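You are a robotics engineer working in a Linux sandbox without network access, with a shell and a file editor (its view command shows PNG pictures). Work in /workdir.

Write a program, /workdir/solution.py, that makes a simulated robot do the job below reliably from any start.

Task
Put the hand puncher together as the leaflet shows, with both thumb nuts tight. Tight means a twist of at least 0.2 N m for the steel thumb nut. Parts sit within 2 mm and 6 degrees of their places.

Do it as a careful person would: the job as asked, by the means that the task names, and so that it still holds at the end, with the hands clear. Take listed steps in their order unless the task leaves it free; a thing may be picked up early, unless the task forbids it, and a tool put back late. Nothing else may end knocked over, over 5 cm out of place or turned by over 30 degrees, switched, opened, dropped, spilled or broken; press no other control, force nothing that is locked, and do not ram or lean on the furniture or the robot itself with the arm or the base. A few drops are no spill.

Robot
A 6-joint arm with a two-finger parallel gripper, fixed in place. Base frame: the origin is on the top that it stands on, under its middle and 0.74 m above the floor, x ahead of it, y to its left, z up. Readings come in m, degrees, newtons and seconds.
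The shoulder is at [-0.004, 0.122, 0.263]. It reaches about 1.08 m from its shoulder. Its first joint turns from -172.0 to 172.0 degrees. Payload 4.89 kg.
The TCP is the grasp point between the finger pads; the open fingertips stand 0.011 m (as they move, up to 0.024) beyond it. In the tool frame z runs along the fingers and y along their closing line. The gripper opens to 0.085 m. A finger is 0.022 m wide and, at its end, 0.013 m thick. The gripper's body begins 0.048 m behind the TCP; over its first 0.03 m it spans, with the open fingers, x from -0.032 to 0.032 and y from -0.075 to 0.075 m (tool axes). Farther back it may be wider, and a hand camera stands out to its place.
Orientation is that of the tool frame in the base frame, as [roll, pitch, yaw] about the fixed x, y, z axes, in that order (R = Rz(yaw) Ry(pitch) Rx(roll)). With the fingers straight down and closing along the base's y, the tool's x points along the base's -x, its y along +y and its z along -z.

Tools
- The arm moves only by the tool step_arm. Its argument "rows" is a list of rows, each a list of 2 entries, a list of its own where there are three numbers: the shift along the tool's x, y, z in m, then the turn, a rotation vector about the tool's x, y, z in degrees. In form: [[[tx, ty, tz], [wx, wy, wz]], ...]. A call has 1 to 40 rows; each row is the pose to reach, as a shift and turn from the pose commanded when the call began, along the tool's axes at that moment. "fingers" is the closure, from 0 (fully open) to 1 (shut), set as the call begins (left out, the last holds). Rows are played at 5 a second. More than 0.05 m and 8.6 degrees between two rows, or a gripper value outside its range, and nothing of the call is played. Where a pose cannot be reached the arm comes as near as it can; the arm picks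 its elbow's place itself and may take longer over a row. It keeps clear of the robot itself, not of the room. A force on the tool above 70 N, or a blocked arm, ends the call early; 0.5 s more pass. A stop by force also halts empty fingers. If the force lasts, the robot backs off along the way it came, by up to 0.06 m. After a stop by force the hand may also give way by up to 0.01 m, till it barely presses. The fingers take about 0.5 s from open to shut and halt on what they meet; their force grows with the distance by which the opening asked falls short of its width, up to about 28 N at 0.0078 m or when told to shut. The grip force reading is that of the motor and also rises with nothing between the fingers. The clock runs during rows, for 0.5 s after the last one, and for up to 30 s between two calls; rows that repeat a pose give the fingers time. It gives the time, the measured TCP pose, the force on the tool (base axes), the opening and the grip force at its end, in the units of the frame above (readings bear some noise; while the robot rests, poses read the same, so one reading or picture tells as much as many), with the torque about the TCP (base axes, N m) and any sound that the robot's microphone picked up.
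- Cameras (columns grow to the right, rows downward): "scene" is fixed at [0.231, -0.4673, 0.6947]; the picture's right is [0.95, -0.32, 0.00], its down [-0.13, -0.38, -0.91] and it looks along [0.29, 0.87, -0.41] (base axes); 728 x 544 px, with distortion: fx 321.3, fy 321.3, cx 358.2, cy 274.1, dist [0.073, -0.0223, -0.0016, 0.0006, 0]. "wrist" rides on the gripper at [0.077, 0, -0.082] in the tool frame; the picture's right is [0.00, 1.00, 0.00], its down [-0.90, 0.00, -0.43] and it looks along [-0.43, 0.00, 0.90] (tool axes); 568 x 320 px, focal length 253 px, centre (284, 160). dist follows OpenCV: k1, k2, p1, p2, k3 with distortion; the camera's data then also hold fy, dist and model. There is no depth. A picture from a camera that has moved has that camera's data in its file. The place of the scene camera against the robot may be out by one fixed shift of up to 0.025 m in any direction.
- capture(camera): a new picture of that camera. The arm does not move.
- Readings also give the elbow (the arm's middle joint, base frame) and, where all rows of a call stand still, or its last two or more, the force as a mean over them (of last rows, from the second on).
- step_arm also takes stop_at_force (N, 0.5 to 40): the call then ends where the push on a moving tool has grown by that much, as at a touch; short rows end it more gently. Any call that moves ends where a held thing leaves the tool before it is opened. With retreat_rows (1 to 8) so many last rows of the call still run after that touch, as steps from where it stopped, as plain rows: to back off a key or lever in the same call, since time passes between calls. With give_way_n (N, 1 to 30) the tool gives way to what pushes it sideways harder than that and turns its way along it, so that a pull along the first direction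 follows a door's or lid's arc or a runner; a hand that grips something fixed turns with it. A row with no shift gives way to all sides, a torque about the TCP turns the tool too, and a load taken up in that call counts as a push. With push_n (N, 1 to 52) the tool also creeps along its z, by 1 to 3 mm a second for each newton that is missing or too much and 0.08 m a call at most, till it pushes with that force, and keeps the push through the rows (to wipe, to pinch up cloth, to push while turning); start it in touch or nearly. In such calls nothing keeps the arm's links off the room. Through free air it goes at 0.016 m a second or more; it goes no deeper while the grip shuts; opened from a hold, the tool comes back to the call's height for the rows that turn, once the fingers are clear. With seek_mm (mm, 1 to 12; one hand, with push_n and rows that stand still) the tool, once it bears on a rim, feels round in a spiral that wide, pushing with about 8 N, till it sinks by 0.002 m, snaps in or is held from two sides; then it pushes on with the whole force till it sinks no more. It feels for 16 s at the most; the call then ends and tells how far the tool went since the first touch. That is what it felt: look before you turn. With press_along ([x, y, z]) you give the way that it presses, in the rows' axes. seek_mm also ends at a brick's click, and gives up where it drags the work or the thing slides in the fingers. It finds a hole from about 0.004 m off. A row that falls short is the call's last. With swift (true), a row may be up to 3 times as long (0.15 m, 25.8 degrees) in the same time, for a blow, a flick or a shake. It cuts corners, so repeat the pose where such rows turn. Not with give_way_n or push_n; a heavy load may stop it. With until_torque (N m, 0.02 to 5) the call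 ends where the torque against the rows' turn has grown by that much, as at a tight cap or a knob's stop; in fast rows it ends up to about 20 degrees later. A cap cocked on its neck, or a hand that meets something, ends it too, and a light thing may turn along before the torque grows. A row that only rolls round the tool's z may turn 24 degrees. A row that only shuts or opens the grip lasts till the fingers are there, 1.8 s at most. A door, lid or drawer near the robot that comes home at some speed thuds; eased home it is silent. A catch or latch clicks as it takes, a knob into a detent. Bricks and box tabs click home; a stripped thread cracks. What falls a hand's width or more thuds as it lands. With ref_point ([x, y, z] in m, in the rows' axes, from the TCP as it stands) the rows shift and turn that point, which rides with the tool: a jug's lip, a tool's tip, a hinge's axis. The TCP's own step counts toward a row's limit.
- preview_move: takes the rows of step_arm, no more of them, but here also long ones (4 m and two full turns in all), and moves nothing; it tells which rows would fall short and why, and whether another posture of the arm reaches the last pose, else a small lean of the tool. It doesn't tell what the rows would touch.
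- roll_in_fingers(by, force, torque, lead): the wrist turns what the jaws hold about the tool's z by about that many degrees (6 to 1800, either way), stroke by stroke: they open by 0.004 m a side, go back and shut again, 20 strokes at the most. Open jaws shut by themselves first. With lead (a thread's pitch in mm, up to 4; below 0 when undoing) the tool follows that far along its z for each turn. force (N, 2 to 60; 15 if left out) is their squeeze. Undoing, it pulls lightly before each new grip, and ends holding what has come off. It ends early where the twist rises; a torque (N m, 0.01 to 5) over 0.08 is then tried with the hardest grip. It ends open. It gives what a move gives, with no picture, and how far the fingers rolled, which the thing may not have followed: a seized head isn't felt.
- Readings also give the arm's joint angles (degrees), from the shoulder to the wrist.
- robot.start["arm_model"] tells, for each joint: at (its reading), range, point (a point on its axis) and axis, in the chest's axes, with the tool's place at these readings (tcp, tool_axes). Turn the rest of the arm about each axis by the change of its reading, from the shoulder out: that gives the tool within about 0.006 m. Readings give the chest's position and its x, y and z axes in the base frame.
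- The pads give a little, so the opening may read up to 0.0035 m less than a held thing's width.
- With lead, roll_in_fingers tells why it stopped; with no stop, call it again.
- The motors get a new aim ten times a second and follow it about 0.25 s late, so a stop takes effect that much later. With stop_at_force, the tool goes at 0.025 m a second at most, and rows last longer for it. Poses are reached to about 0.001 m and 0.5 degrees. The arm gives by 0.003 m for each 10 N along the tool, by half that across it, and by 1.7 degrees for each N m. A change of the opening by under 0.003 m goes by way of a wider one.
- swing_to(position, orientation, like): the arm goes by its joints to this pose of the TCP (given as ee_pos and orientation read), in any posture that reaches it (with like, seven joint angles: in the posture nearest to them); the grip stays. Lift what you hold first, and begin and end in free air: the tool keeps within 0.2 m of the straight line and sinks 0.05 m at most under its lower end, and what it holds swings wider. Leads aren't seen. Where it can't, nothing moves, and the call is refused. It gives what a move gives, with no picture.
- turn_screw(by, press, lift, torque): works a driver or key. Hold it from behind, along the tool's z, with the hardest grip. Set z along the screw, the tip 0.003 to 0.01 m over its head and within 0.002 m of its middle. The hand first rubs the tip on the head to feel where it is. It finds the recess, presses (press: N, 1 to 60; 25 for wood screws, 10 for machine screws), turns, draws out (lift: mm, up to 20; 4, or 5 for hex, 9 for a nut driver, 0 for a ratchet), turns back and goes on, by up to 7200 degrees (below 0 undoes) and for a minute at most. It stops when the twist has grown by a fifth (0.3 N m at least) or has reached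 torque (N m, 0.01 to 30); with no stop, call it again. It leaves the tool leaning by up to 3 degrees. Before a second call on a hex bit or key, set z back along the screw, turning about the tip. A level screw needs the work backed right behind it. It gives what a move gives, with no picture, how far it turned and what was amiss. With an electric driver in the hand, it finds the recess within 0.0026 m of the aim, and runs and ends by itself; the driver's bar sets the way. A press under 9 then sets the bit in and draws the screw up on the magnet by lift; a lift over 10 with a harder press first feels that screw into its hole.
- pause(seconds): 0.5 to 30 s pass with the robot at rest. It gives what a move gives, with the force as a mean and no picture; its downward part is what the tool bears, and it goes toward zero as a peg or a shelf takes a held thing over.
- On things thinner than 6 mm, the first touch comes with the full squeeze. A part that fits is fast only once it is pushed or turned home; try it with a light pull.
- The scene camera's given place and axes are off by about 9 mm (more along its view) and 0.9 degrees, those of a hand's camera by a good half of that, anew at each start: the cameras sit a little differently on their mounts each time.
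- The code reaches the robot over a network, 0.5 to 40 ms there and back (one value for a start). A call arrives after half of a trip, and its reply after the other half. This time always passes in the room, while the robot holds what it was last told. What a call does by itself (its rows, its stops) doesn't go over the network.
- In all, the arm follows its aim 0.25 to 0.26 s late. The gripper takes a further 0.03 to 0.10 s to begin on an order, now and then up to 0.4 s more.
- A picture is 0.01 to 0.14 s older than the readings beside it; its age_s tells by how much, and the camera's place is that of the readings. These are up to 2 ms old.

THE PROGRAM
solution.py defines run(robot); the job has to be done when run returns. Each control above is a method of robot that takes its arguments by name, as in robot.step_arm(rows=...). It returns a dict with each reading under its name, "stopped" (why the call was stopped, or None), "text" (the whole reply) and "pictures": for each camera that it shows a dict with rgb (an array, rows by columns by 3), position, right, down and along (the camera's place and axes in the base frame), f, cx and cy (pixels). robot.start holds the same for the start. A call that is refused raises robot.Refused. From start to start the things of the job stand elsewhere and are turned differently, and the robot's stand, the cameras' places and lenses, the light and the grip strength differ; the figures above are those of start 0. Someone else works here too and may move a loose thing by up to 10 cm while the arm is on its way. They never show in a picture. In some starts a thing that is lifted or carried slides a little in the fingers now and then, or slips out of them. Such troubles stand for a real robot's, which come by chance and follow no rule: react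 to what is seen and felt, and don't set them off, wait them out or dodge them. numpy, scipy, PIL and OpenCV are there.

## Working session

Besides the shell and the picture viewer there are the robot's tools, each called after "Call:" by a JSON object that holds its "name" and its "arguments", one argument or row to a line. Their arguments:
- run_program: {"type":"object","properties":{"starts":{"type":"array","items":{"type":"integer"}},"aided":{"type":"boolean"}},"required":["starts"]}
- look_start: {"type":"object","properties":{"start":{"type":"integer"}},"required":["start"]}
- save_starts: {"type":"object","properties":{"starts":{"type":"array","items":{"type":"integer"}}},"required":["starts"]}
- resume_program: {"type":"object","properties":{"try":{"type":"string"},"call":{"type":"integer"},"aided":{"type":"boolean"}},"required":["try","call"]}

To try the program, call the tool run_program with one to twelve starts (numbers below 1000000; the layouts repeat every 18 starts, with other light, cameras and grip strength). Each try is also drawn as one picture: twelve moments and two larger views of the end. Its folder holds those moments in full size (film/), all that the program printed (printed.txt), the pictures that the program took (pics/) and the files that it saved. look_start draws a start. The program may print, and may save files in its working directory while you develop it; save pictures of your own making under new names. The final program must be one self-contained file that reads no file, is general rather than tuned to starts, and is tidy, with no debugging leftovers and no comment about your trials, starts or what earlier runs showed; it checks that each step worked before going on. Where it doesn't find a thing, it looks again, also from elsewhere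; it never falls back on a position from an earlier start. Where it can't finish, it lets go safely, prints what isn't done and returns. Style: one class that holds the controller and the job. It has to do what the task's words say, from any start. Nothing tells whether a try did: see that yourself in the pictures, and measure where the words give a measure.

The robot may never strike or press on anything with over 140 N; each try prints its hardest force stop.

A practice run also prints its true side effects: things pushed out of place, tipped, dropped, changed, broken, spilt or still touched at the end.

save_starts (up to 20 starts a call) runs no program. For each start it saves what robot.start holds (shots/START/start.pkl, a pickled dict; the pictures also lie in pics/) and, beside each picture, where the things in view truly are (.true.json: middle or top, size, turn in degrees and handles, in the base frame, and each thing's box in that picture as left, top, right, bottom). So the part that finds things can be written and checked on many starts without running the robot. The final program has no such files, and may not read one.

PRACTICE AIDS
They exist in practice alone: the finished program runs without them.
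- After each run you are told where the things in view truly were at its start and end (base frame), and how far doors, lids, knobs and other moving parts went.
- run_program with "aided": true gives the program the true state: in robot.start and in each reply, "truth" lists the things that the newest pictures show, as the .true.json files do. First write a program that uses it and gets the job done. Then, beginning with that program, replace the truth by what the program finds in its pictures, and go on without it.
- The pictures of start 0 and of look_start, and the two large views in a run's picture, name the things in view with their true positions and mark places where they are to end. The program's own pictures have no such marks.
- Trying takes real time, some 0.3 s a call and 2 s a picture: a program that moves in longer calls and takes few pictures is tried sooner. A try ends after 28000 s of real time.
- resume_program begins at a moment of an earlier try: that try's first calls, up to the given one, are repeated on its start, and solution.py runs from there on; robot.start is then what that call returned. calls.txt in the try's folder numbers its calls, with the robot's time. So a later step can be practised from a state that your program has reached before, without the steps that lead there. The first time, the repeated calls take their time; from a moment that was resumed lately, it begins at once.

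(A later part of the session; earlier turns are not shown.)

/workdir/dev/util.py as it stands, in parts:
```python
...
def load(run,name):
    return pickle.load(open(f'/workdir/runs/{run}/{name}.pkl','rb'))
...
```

View /workdir/dev/c.png

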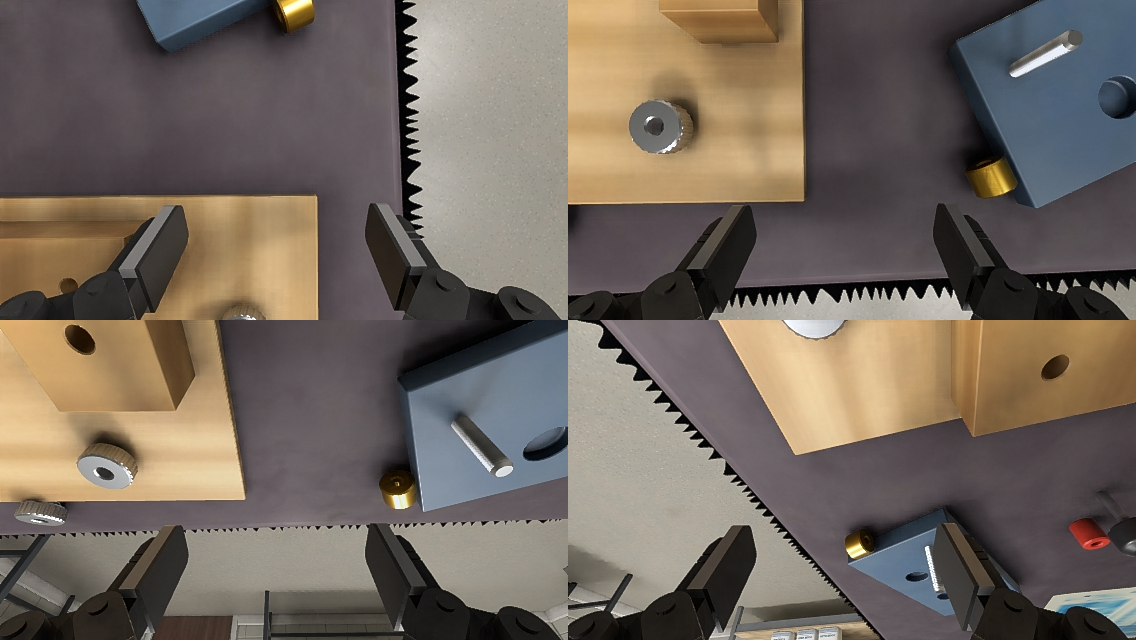

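```bash
cd /workdir
cat > dev/kin.py <<'EOF'
import numpy as np, cv2, pickle, json, time
from scipy.spatial.transform import Rotation as Rot
np.set_printoptions(precision=4, suppress=True, linewidth=160)
def unit(v):
    v=np.asarray(v,float); return v/np.linalg.norm(v,axis=-1,keepdims=True)
UP=np.array([0,0,1.])
def tool(head,tilt=0):
    "head: heading of the tool's -x (the way the camera looks); tilt>0 leans the fingers that way"
    return (Rot.from_euler('z',head,degrees=True)*Rot.from_euler('y',180-tilt,degrees=True)).as_matrix()
def wrist_axes(p,z):
    W=p-0.242*z; d=W[:2]-[0.06,0]; j1=np.arctan2(d[1],d[0])-np.arcsin(0.134/np.linalg.norm(d))
    n=np.array([-np.sin(j1),np.cos(j1),0]); return W,j1,n,unit(np.cross(z,n))
def ik(p,R):
    z=R[:,2]; W,j1,n,e=wrist_axes(p,z); a=np.cross(n,UP)
    w=W-0.1*e-[0.06,0,0.263]; h,v=w@a,w[2]; D=np.hypot(h,v); c=(D*D-.425**2-.392**2)/(2*.425*.392)
    j4=np.arccos(np.clip(c,-1,1)); j2=np.arctan2(h,v)-np.arctan2(.392*np.sin(j4),.425+.392*np.cos(j4))
    j5=j2+j4+np.pi/2-np.arctan2(e@a,e[2]); j7=np.arctan2(np.cross(-e,R[:,0])@z,-e@R[:,0])
    return np.degrees([j1,j2,j4,j5,np.arccos(z@n),j7]),0.817-D
def from_roll(p,z,j7):
    e=wrist_axes(p,z)[3]; j7=np.radians(j7); x=-e*np.cos(j7)+np.cross(z,-e)*np.sin(j7); return np.column_stack([x,np.cross(z,x),z])
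CAM=np.array([0.077,0,-0.082]); CA=np.array([-0.4288,0,0.9034])
class Arm:
    def __init__(s,robot): s.r=robot; s.last=robot.start
    @property
    def p(s): return np.array(s.last['ee_pos'])
    @property
    def R(s): return Rot.from_euler('xyz',s.last['orientation'],degrees=True).as_matrix()
    def go(s,p,R=None,step=0.045,hold=0,**kw):
        p=np.asarray(p,float); p0,R0=s.p,s.R; R=R0 if R is None else R
        a,b=ik(p0,R0)[0][5],ik(p,R)[0][5]
        assert abs(b)<169.5 and ik(p,R)[1]>0,ik(p,R)
        n=int(max(1,np.ceil(np.linalg.norm(p-p0)/step)))
        while True:
            P=[(p0+(p-p0)*t,from_roll(p0+(p-p0)*t,unit(R0[:,2]*(1-t)+R[:,2]*t),a+(b-a)*t)) for t in np.arange(n+1)/n]
            if max(Rot.from_matrix(P[i][1].T@P[i+1][1]).magnitude() for i in range(n))<np.radians(8): break
            n+=1
        P=P[1:]+[P[-1]]*hold
        while P:
            k=len(P) if len(P)<=22 else 18
            p0,R0=s.p,s.R
            s.last=s.r.step_arm(rows=[[(R0.T@(q-p0)).tolist(),Rot.from_matrix(R0.T@Q).as_rotvec(degrees=True).tolist()] for q,Q in P[:k]],**kw); P=P[k:]
            if s.last['stopped']: print('STOP',s.last['stopped']); break
        return s.last
    def snap(s,name,cam='wrist'):
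        o=s.r.capture(camera=cam); o=dict(o); o['state']={k:v for k,v in s.last.items() if k!='pictures'}; pickle.dump(o,open(name+'.pkl','wb')); return o
EOF
cd dev; python3 -c "
from kin import *
for s in (0,1,9):
    d=pickle.load(open(f'../shots/{s}/start.pkl','rb')); print(ik(np.array(d['ee_pos']),Rot.from_euler('xyz',d['orientation'],degrees=True).as_matrix()),d['joint angles'])
print(ik(np.array([0.83, -0.0961, 0.2418]),Rot.from_euler('xyz',[-179.9, 36.3, 100.9],degrees=True).as_matrix()),[-6.9, 41.2, 0.0, 74.0, 127.9, 124.3, 68.3]); print(tool(0),tool(0,30))
"; cd ..; cat dev/kin.py > solution.py; cat >> solution.py <<'EOF'
def run(robot):
    a=Arm(robot)
    def go(tag,p,R=None,**k):
        p=np.array(p,float); R=a.R if R is None else R; a.go(p,R,**k)
        print(tag,a.last['time_s'],((a.p-p)*1000).round(1),Rot.from_matrix(a.R@R.T).as_rotvec(degrees=True).round(2),a.last['ft_force'],a.last['wrist_torque'],a.last['opening'],a.last['grip_force'])
    t0=time.time()
    go('far',[0.75,0.1,0.15],tool(0))
    for d in ([1,0,0],[1,0,0],[-1,0,0],[-1,0,0],[.3,0,0],[.3,0,0],[0,.5,0],[0,.5,0],[0,-.5,0],[0,-3,0],[0,0,-1],[0,0,-10],[0,0,-10],[0,0,-10],[0,0,10]):
        go(str(d),a.p+np.array(d)/1000)
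    for t in ([0.6,0.1,0.12],[0.8,0.0,0.15],[0.6,0.1,0.12]):
        go('long',t,tool(0)); go(' fix',t,tool(0)); go(' fix',t,tool(0)); go(' down',a.p+[0,0,-0.02],step=0.01); go(' down',a.p+[0,0,-0.01],stop_at_force=5)
    go('over',[0.93,0.039,0.1],tool(0),fingers=0.1); go('over',[0.93,0.039,0.06],tool(0)); go('tare',a.p,hold=3)
    go('touch',[0.93,0.039,0.0],stop_at_force=5); print(a.p)
    go('up',a.p+[0,0,0.009]); print(a.p);a.snap('barA')
    go('grip',a.p,fingers=1.0,hold=3);a.snap('barB')
    go('lift',a.p+[0,0,0.04],step=0.01); go('weigh',a.p,hold=4); a.snap('barC')
    go('down',a.p+[0,0,-0.05],stop_at_force=5); print(a.p)
    go('open',a.p,fingers=0.1,hold=3); go('up',a.p+[0,0,0.1])
    go('mv',[0.68,0.1,0.12],tool(0))
    for f in (0.1,0.4,0.7,0.95):
        a.go([0.68,0.1,0.035],tool(0),fingers=f,hold=2); go('tip %g'%f,[0.68,0.1,0.0],stop_at_force=3); print(a.p); go('rest',a.p,hold=3);print(a.p)
        a.go([0.68,0.1,0.035])
    print(time.time()-t0)
EOF
```

```text
(array([ 27.5307,   2.0376, 106.9173, 108.955 ,  90.    ,  27.5307]), np.float64(0.3298341206364775)) [27.5, 2.0, 0.0, 106.9, 108.9, 90.0, 27.5]
(array([-61.7329,  -5.9017, 109.9189, 104.0172,  90.    , -61.7329]), np.float64(0.34713679105375295)) [-61.7, -5.9, 0.0, 109.9, 104.0, 90.0, -61.7]
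(array([-93.8931,   8.1344, 101.8115, 109.9459,  90.    , -93.8931]), np.float64(0.3011650318356367)) [-93.9, 8.1, 0.0, 101.8, 110.0, 90.0, -93.9]
(array([ -6.9282,  41.281 ,  73.9822, 127.8256, 124.341 ,  68.3088]), np.float64(0.16413647068168924)) [-6.9, 41.2, 0.0, 74.0, 127.9, 124.3, 68.3]
[[-1.  0.  0.]
 [ 0.  1.  0.]
 [-0.  0. -1.]] [[-0.866  0.     0.5  ]
 [ 0.     1.     0.   ]
 [-0.5    0.    -0.866]]
```

Call:
{"name": "run_program", "arguments": {
  "starts": [17]
}}

```text
start 17: the program ran to its end; ended at 68 s after 62 calls; force stops 0; side effects: none; picture: runs/005_start17/film.png
truly, at the start (base frame, m): hand punch base middle [0.501, 0.112, 0.027], turned 130.0 degrees; stop strip middle [1.075, 0.166, 0.013], turned 42.0 degrees; guide bar middle [0.93, 0.039, 0.016], turned 180.0 degrees; punch die middle [0.9, -0.034, 0.009], turned 97.0 degrees; rubber spring middle [0.799, 0.168, 0.019], turned -75.0 degrees; punch pin middle [0.958, -0.054, 0.024], turned 45.0 degrees; punch die middle [0.616, -0.067, 0.009], turned -123.0 degrees; rubber spring middle [0.819, 0.227, 0.01], turned 2.0 degrees; punch pin middle [0.742, 0.14, 0.033], turned -25.0 degrees; steel thumb nut middle [0.668, 0.0, 0.008], turned 132.0 degrees; steel thumb nut middle [0.665, 0.198, 0.008], turned -26.0 degrees; plate cleaner cap middle [0.55, -0.37, 0.231], turned -165.0 degrees; plate cleaner flip lid middle [0.558, -0.399, 0.254], turned to 125.0 degrees (shut 0.0, open 140.0); plate cleaner bottle middle [0.55, -0.37, 0.119], turned -165.0 degrees; large printing plate middle [0.275, -0.257, 0.0], turned -180.0 degrees; leaflet middle [0.861, -0.258, 0.133], turned -169.0 degrees
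truly, at the end (base frame, m): hand punch base middle [0.501, 0.112, 0.027], turned 130.0 degrees; stop strip middle [1.074, 0.166, 0.013], turned 41.0 degrees; guide bar middle [0.929, 0.04, 0.016], turned -180.0 degrees; punch die middle [0.9, -0.034, 0.009], turned 97.0 degrees; rubber spring middle [0.799, 0.168, 0.019], turned -75.0 degrees; punch pin middle [0.958, -0.054, 0.024], turned 45.0 degrees; punch die middle [0.616, -0.067, 0.009], turned -123.0 degrees; rubber spring middle [0.819, 0.227, 0.01], turned 2.0 degrees; punch pin middle [0.742, 0.14, 0.033], turned -24.0 degrees; steel thumb nut middle [0.668, 0.0, 0.008], turned 132.0 degrees; steel thumb nut middle [0.665, 0.198, 0.008], turned -26.0 degrees; punch parts board middle [0.89, 0.11, 0.021], turned -180.0 degrees; leaflet middle [0.861, -0.258, 0.133], turned -169.0 degrees
truly, parts that move: plate cleaner flip lid turns from 0 (shut) to 140 (open) degrees: 125 at the start, 125 to 125 on the way, 125 at the end
6, 0.02, -0.01] 0.0771 0.3
[0.9291 0.0406 0.0227]
up 37.4 [ 0.4 -0.6 -1.1] [-0.1 -0.  -0. ] [0.2, 0.5, -0.2] [0.01, -0.03, 0.0] 0.0771 0.1
[0.9295 0.04   0.0306]
grip 39.0 [0.3 0.  0.5] [-0.1 -0.  -0. ] [0.1, 0.4, -1.1] [-0.08, -0.17, 0.01] 0.0583 38.5
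lift 40.3 [-1.1 -0.1 -0.4] [-0.   0.1  0. ] [-0.3, -0.9, -4.9] [-0.01, 0.01, 0.0] 0.0583 38.8
weigh 41.8 [ 0.   0.  -0.1] [ 0.  -0.1 -0. ] [0.5, -0.3, -3.7] [0.0, 0.02, 0.0] 0.0583 37.9
STOP stopped in row 2: the force on the tool changed by as much as was asked; the commanded pose now lies on the row's line, as far along as the tool got
down 44.3 [-0.8  0.  10.2] [0. 0. 0.] [0.1, -0.4, -3.6] [-0.01, -0.05, 0.02] 0.0583 38.5
[0.9279 0.0399 0.0308]
open 45.9 [ 0.2  0.  -0.1] [0. 0. 0.] [0.4, 0.4, -0.3] [0.02, -0.01, 0.01] 0.077 0.0
up 47.0 [-1.9  0.  -1.1] [ 0.  -0.1  0. ] [-0.6, -0.2, -0.6] [0.02, 0.0, 0.03] 0.077 0.1
mv 48.7 [ 0.9  1.3 -0.7] [-0.  -0.2 -0.3] [0.5, 0.2, -0.1] [0.03, -0.02, 0.03] 0.077 0.0
STOP stopped in row 1: the force on the tool changed by as much as was asked; the commanded pose now lies on the row's line, as far along as the tool got
tip 0.1 51.9 [ 0.5  0.3 14.1] [-0.1 -0.   0. ] [-0.5, 0.2, 0.6] [-0.09, -0.01, -0.02] 0.077 0.1
[0.6805 0.1003 0.0141]
rest 53.2 [0.  0.  0.1] [ 0.1  0.  -0. ] [0.5, 0.7, -0.3] [-0.03, -0.01, -0.02] 0.077 0.0
[0.6805 0.1003 0.0142]
STOP stopped in row 1: the force on the tool changed by as much as was asked; the commanded pose now lies on the row's line, as far along as the tool got
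tip 0.4 56.5 [ 0.6 -0.1 20.8] [0.2 0.  0.1] [-0.8, 0.0, 2.4] [0.05, -0.02, 0.02] 0.0513 0.0
[0.6806 0.0999 0.0208]
rest 57.9 [0. 0. 0.] [ 0.  -0.1  0. ] [-1.3, -0.4, 1.2] [0.01, 0.03, -0.02] 0.0513 0.0
[0.6806 0.0999 0.0208]
STOP stopped in row 1: the force on the tool changed by as much as was asked; the commanded pose now lies on the row's line, as far along as the tool got
tip 0.7 61.0 [ 0.2 -0.1 23.9] [ 0.   0.1 -0. ] [-0.5, 0.2, 0.8] [0.0, -0.03, -0.01] 0.0251 0.0
[0.6802 0.0999 0.0239]
rest 62.3 [0. 0. 0.] [ 0.1 -0.1 -0. ] [-1.1, -0.3, 3.5] [0.04, 0.02, 0.02] 0.0251 0.1
[0.6802 0.0999 0.0239]
STOP stopped in row 1: the force on the tool changed by as much as was asked; the commanded pose now lies on the row's line, as far along as the tool got
tip 0.95 65.5 [ 0.4  0.5 24.1] [0. 0. 0.] [0.5, -0.7, 0.3] [0.05, 0.0, 0.02] 0.0046 0.1
[0.6804 0.1005 0.0241]
rest 66.9 [0. 0. 0.] [0. 0. 0.] [-0.3, 0.3, 0.7] [-0.01, 0.01, 0.02] 0.0046 0.0
[0.6804 0.1005 0.0241]
79.03243947029114
```

```bash
cd /workdir; cat runs/005*/printed.txt | cut -c1-150 | head -32
```

```text
far 3.4 [0.8 0.9 0.6] [-0.1 -0.   0.3] [0.6, 0.0, -0.7] [0.02, 0.02, 0.0] 0.0852 0.0
[1, 0, 0] 4.9 [ 0.1  0.1 -0.3] [-0.1 -0.   0. ] [0.7, -0.1, -0.5] [-0.03, -0.02, -0.01] 0.0852 0.1
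[1, 0, 0] 5.6 [ 0.6 -0.5  0.2] [ 0.1  0.  -0. ] [0.2, 0.0, -0.7] [0.0, 0.04, -0.01] 0.0852 0.0
[-1, 0, 0] 6.4 [-0.1 -0.4 -0.2] [0. 0. 0.] [-0.4, -0.1, 0.4] [0.03, 0.0, -0.01] 0.0852 0.1
[-1, 0, 0] 7.1 [-0.5  0.3  0.1] [0. 0. 0.] [-0.5, 0.8, 0.1] [0.01, 0.0, 0.0] 0.0852 0.0
[0.3, 0, 0] 7.8 [-0.3  0.   0. ] [0. 0. 0.] [-0.4, -0.2, 0.1] [0.02, -0.01, -0.01] 0.0852 0.1
[0.3, 0, 0] 8.5 [ 0.2 -0.7 -0.1] [0. 0. 0.] [-0.7, -0.6, -0.8] [0.03, -0.02, 0.04] 0.0852 0.0
[0, 0.5, 0] 9.3 [-0.4  0.3  0.2] [0. 0. 0.] [0.8, 0.6, -0.4] [-0.01, -0.01, -0.02] 0.0852 0.1
[0, 0.5, 0] 10.0 [-0.5  0.2 -1.1] [0. 0. 0.] [-0.1, -0.3, -0.7] [0.02, 0.0, 0.0] 0.0852 0.1
[0, -0.5, 0] 10.7 [ 0.2  0.3 -0.7] [0. 0. 0.] [-1.7, 0.1, -0.1] [0.03, 0.03, -0.02] 0.0852 0.1
[0, -3, 0] 11.4 [-1.1 -0.6  0.1] [0. 0. 0.] [-0.6, -0.4, 0.0] [-0.03, -0.03, 0.0] 0.0852 0.0
[0, 0, -1] 12.1 [0. 0. 1.] [0. 0. 0.] [0.3, -0.7, -0.4] [0.01, -0.01, 0.06] 0.0852 0.1
[0, 0, -10] 12.9 [ 0.2 -0.2 -1.5] [-0.   0.1  0. ] [0.4, 0.3, -0.3] [0.02, -0.02, 0.03] 0.0852 0.1
[0, 0, -10] 13.6 [0.3 0.1 1.1] [ 0.  -0.1 -0. ] [0.3, 0.4, -0.3] [-0.01, 0.0, 0.02] 0.0852 0.1
[0, 0, -10] 14.3 [ 0.9  0.3 -0.8] [-0.   0.1  0. ] [0.2, -0.7, -0.4] [-0.03, 0.02, 0.03] 0.0852 0.1
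[0, 0, 10] 15.0 [0.8 0.5 0.4] [ 0.  -0.1 -0. ] [0.6, 0.0, 0.0] [-0.01, 0.01, -0.03] 0.0852 0.0
long 16.4 [-1.3 -1.9 -2. ] [-0.  -0.3 -0.2] [0.0, 0.6, 0.0] [0.02, -0.04, -0.01] 0.0852 0.1
 fix 17.1 [0.4 0.3 1.1] [ 0.4  0.2 -0.2] [0.2, 0.2, 0.8] [-0.02, -0.04, -0.01] 0.0852 0.0
 fix 17.8 [ 0.2  0.3 -0.1] [-0.1 -0.1  0.3] [0.3, -0.1, -0.1] [0.04, 0.0, 0.02] 0.0852 0.0
 down 18.9 [-1.6  1.1  2.3] [-0.   0.1 -0. ] [0.1, 0.7, 0.2] [0.0, 0.0, -0.02] 0.0852 0.0
 down 19.8 [0.6 0.2 0.4] [0. 0. 0.] [0.1, 0.5, -0.3] [0.04, 0.03, 0.02] 0.0852 0.1
long 21.6 [-2.5 -0.9 -1. ] [ 0.   0.5 -0.2] [0.3, 0.1, -0.2] [0.06, 0.0, -0.04] 0.0852 0.1
 fix 22.3 [ 0.4  0.2 -0.1] [-0.2 -0.3 -0.2] [0.1, 0.3, 1.1] [0.01, 0.0, 0.0] 0.0852 0.1
 fix 23.0 [ 1.   0.4 -0.2] [-0.2 -0.3  0.3] [-0.2, 0.5, -0.3] [0.02, 0.0, 0.02] 0.0852 0.0
 down 23.9 [1.8 0.  0.2] [0.4 0.3 0. ] [0.2, 0.6, -0.2] [-0.05, -0.02, 0.01] 0.0852 0.0
 down 24.9 [ 0.4 -0.1 -0.4] [0. 0. 0.] [0.6, 0.5, 0.5] [0.0, 0.01, -0.03] 0.0852 0.1
long 26.6 [-2.4  1.7 -0.6] [-0.2 -0.5 -0.3] [0.3, 0.8, 0.1] [-0.02, 0.03, -0.04] 0.0852 0.1
 fix 27.3 [ 0.  -0.4  1.1] [0.1 0.3 0.2] [-0.3, 1.2, -0.3] [0.01, -0.02, 0.03] 0.0852 0.1
 fix 28.0 [-0.1 -0.4  0. ] [0.1 0.3 0.2] [-0.6, 0.9, -0.4] [0.0, 0.01, 0.03] 0.0852 0.1
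 down 29.2 [ 1.3 -0.2  0.9] [0. 0. 0.] [-0.5, -0.4, -0.5] [0.0, 0.02, 0.02] 0.0852 0.1
 down 30.1 [ 0.1 -0.5 -0.7] [0. 0. 0.] [-0.7, 0.5, 0.2] [0.01, -0.01, -0.01] 0.0852 0.0
over 32.2 [ 0.6 -0.3  2.2] [-0.2  0.2 -0.3] [-0.2, 0.0, 0.4] [0.01, 0.01, 0.0] 0.0771 0.1
```

```bash
cd /workdir; cat dev/kin.py > solution.py; cat >> solution.py <<'EOF'
def run(robot):
    a=Arm(robot); rng=np.random.default_rng(0)
    cmd=a.p; R=a.R; out={}
    def mv(ds,**k):
        nonlocal cmd
        a.last=robot.step_arm(rows=[[(R.T@d).tolist(),[0,0,0]] for d in ds],**k); cmd=cmd+ds[-1]
        return (a.p-cmd)*1000
    def test(name,f,**k):
        E=[]
        for i in range(10):
            E.append(mv(f(np.array([0,0,1.])*(1 if i%2 else -1)),**k))
        E=np.array(E); print(name,'mean',E.mean(0).round(2),'sd',E.std(0).round(2),'dsd',np.diff(E,axis=0).std(0).round(2)); out[name]=E
    test('20x1',lambda u:[u*0.02])
    test('20x10',lambda u:[u*0.002*k for k in range(1,11)])
    test('20+tiny',lambda u:[u*(0.02+k*0.00005) for k in range(5)])
    test('20 ease',lambda u:[u*k for k in (0.01,0.016,0.019,0.0197,0.02)])
    test('20 force',lambda u:[u*0.02],stop_at_force=10)
    test('0.3',lambda u:[u*0.0003])
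    test('0.1',lambda u:[u*0.0001])
    test('1x5',lambda u:[u*0.0002*k for k in range(1,6)])
    test('3',lambda u:[u*0.003])
    pickle.dump(out,open('n.pkl','wb'))
EOF
```

```text
(no output)
```

Call:
{"name": "run_program", "arguments": {
  "starts": [13,8]
}}

```text
start 13: the program ran to its end; ended at 112 s after 90 calls; force stops 0; side effects: none; picture: runs/006_start13/film.png
truly, at the start (base frame, m): hand punch base middle [0.478, 0.027, 0.027], turned 42.0 degrees; stop strip middle [0.931, 0.038, 0.016], turned 178.0 degrees; guide bar middle [0.951, -0.036, 0.016], turned 1.0 degrees; punch die middle [0.847, -0.147, 0.009], turned 61.0 degrees; rubber spring middle [0.638, -0.143, 0.01], turned -33.0 degrees; punch pin middle [0.974, 0.109, 0.033], turned -98.0 degrees; punch die middle [1.103, 0.116, 0.009], turned 126.0 degrees; rubber spring middle [0.705, -0.091, 0.01], turned -36.0 degrees; punch pin middle [0.761, 0.119, 0.033], turned -27.0 degrees; steel thumb nut middle [0.676, -0.003, 0.008], turned 9.0 degrees; steel thumb nut middle [0.647, 0.11, 0.008], turned -179.0 degrees
truly, at the end (base frame, m): hand punch base middle [0.478, 0.027, 0.027], turned 42.0 degrees; stop strip middle [0.931, 0.038, 0.016], turned 178.0 degrees; guide bar middle [0.951, -0.036, 0.016], turned 1.0 degrees; punch die middle [0.847, -0.147, 0.009], turned 61.0 degrees; rubber spring middle [0.638, -0.143, 0.01], turned -33.0 degrees; punch pin middle [0.974, 0.109, 0.033], turned -98.0 degrees; punch die middle [1.103, 0.116, 0.009], turned 126.0 degrees; rubber spring middle [0.705, -0.091, 0.01], turned -36.0 degrees; punch pin middle [0.761, 0.119, 0.033], turned -27.0 degrees; steel thumb nut middle [0.676, -0.003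, 0.008], turned 9.0 degrees; steel thumb nut middle [0.647, 0.11, 0.008], turned -179.0 degrees
20x1 mean [-1.46 -0.91  0.39] sd [0.77 0.6  0.67] dsd [0.88 0.86 0.9 ]
20x10 mean [-0.45  0.09 -0.35] sd [0.39 0.78 0.33] dsd [0.49 0.88 0.55]
20+tiny mean [-0.11 -0.13  0.4 ] sd [0.52 0.49 0.57] dsd [0.83 0.75 0.89]
20 ease mean [0.1  0.05 0.31] sd [0.33 0.51 0.54] dsd [0.59 0.51 0.82]
20 force mean [ 0.69  0.4  -0.08] sd [0.87 0.43 0.9 ] dsd [0.82 0.45 0.57]
0.3 mean [ 0.54  0.07 -0.18] sd [0.75 0.38 0.43] dsd [0.37 0.39 0.56]
0.1 mean [-0.21 -0.39  0.26] sd [0.42 0.21 0.17] dsd [0.4  0.22 0.3 ]
1x5 mean [-0.05  0.19  0.02] sd [0.31 0.3  0.47] dsd [0.46 0.52 0.79]
3 mean [-0.    0.28  0.1 ] sd [0.19 0.09 0.38] dsd [0.16 0.11 0.65]

start 8: the program ran to its end; ended at 114 s after 90 calls; force stops 0; side effects: none; picture: runs/006_start8/film.png
truly, at the start (base frame, m): hand punch base middle [0.559, 0.039, 0.027], turned -179.0 degrees; stop strip middle [0.93, 0.017, 0.016], turned 180.0 degrees; guide bar middle [0.93, -0.061, 0.016], turned 180.0 degrees; punch die middle [0.815, -0.129, 0.009], turned -104.0 degrees; rubber spring middle [0.663, -0.073, 0.01], turned -152.0 degrees; punch pin middle [0.704, -0.145, 0.024], turned 72.0 degrees; punch die middle [1.063, -0.02, 0.009], turned 4.0 degrees; rubber spring middle [0.675, 0.122, 0.01], turned -78.0 degrees; punch pin middle [0.939, 0.105, 0.033], turned 131.0 degrees; steel thumb nut middle [0.535, -0.055, 0.008], turned -6.0 degrees; steel thumb nut middle [0.716, -0.092, 0.008], turned -46.0 degrees
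truly, at the end (base frame, m): hand punch base middle [0.559, 0.039, 0.027], turned -179.0 degrees; stop strip middle [0.93, 0.017, 0.016], turned 180.0 degrees; guide bar middle [0.93, -0.061, 0.016], turned 180.0 degrees; punch die middle [0.815, -0.129, 0.009], turned -104.0 degrees; rubber spring middle [0.663, -0.073, 0.01], turned -152.0 degrees; punch pin middle [0.704, -0.145, 0.024], turned 72.0 degrees; punch die middle [1.063, -0.02, 0.009], turned 4.0 degrees; rubber spring middle [0.675, 0.122, 0.01], turned -78.0 degrees; punch pin middle [0.939, 0.105, 0.033], turned 131.0 degrees; steel thumb nut middle [0.535, -0.055, 0.008], turned -6.0 degrees; steel thumb nut middle [0.716, -0.092, 0.008], turned -46.0 degrees
20x1 mean [-0.52  0.18  0.79] sd [0.37 0.15 0.4 ] dsd [0.44 0.16 0.58]
20x10 mean [ 0.06 -0.09  0.06] sd [0.33 0.38 0.38] dsd [0.57 0.58 0.63]
20+tiny mean [-0.31  0.06  0.04] sd [0.33 0.34 0.33] dsd [0.46 0.37 0.49]
20 ease mean [ 0.01 -0.05 -0.03] sd [0.28 0.15 0.3 ] dsd [0.33 0.14 0.5 ]
20 force mean [-0.9   0.24 -0.25] sd [0.62 0.33 0.44] dsd [0.61 0.29 0.46]
0.3 mean [ 0.49 -0.14 -0.36] sd [0.46 0.14 0.53] dsd [0.3  0.17 0.59]
0.1 mean [-0.21 -0.28 -0.29] sd [0.05 0.06 0.27] dsd [0.06 0.06 0.27]
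1x5 mean [-0.05  0.08  0.05] sd [0.16 0.21 0.51] dsd [0.21 0.26 0.84]
3 mean [-0.38  0.02 -0.16] sd [0.49 0.17 0.38] dsd [0.72 0.23 0.49]
```

```bash
cd /workdir; ls -l --time-style=full-iso runs/00[67]*/n.pkl
```

```text
-rw-r--r-- 1 agent agent 2638 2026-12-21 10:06:44.744967472 +0000 runs/006_start13/n.pkl
-rw-r--r-- 1 agent agent 2638 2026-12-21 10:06:42.408501755 +0000 runs/006_start8/n.pkl
```

```bash
cd /workdir; cat dev/kin.py > solution.py; cat >> solution.py <<'EOF'
def run(robot):
    a=Arm(robot); T={}; n=[0]
    def snap(name,cam='wrist'):
        o=a.snap(name,cam); tr=o['truth']; tr=tr['things'] if isinstance(tr,dict) else tr
        for t in tr:
            if 'centre' in t:
                L=T.setdefault(t['name'],[]); c=np.array(t['centre'])
                if not any(np.linalg.norm(c-x)<0.02 for x in L): L.append(c)
    def pol(r,h,z): return np.array([r*np.cos(np.radians(h)),r*np.sin(np.radians(h)),z])
    def head(p): return np.degrees(np.arctan2(p[1],p[0]))
    a.go([*a.p[:2],0.40]); a.go(pol(0.45,-20,0.4),tool(-20,5),hold=1); snap('o0'); snap('scene','scene')
    B=T['hand punch base'][0]; h=head(B)
    a.go(pol(0.6,h,0.4),tool(h,0),hold=1); snap('o1')
    a.go(pol(0.82,h,0.38),tool(h,0),hold=1); snap('o2')
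    W=T['punch parts board'][0] if 'punch parts board' in T else pol(0.9,h,0)
    u=unit((W-B)*[1,1,0]); hh=head(u); L=np.linalg.norm((W-B)[:2]); left=np.cross(UP,u)
    for k,s in enumerate(np.linspace(L+0.05,-0.12,6)):
        p=B+u*s; p[2]=0.2; t=0
        while ik(p,tool(hh,t))[1]<0.015: t+=2; p=p-u*0.004
        a.go(p,tool(hh,t),hold=1); snap('s%d'%k)
    for k,(y,t,z) in enumerate([(-135,0,0.11),(-45,-15,0.13),(45,10,0.12),(135,-10,0.10)]):
        R=tool(h+y,t); d=R@CA; cam=B*[1,1,0]+[0,0,0.018]-(d+0.12*R[:,0])*(z+0.09); a.go(cam-R@CAM,R,hold=1); snap('b%d'%k)
    a.go([*a.p[:2],0.16],tool(h))
    P=[(nm,c) for nm in ('punch die','rubber spring','punch pin','steel thumb nut','stop strip','guide bar') for c in T.get(nm,[])]
    for k,(nm,c) in enumerate(sorted(P,key=lambda x:x[1]@u)):
        p=c+u*0.03+left*0.03; p[2]=0.11; t=0
        while ik(p,tool(hh,t))[1]<0.01: t+=1; p=p-u*0.004
        a.go(p,tool(hh,t),hold=1); snap('c%d'%k)
EOF
```

```text
(no output)
```

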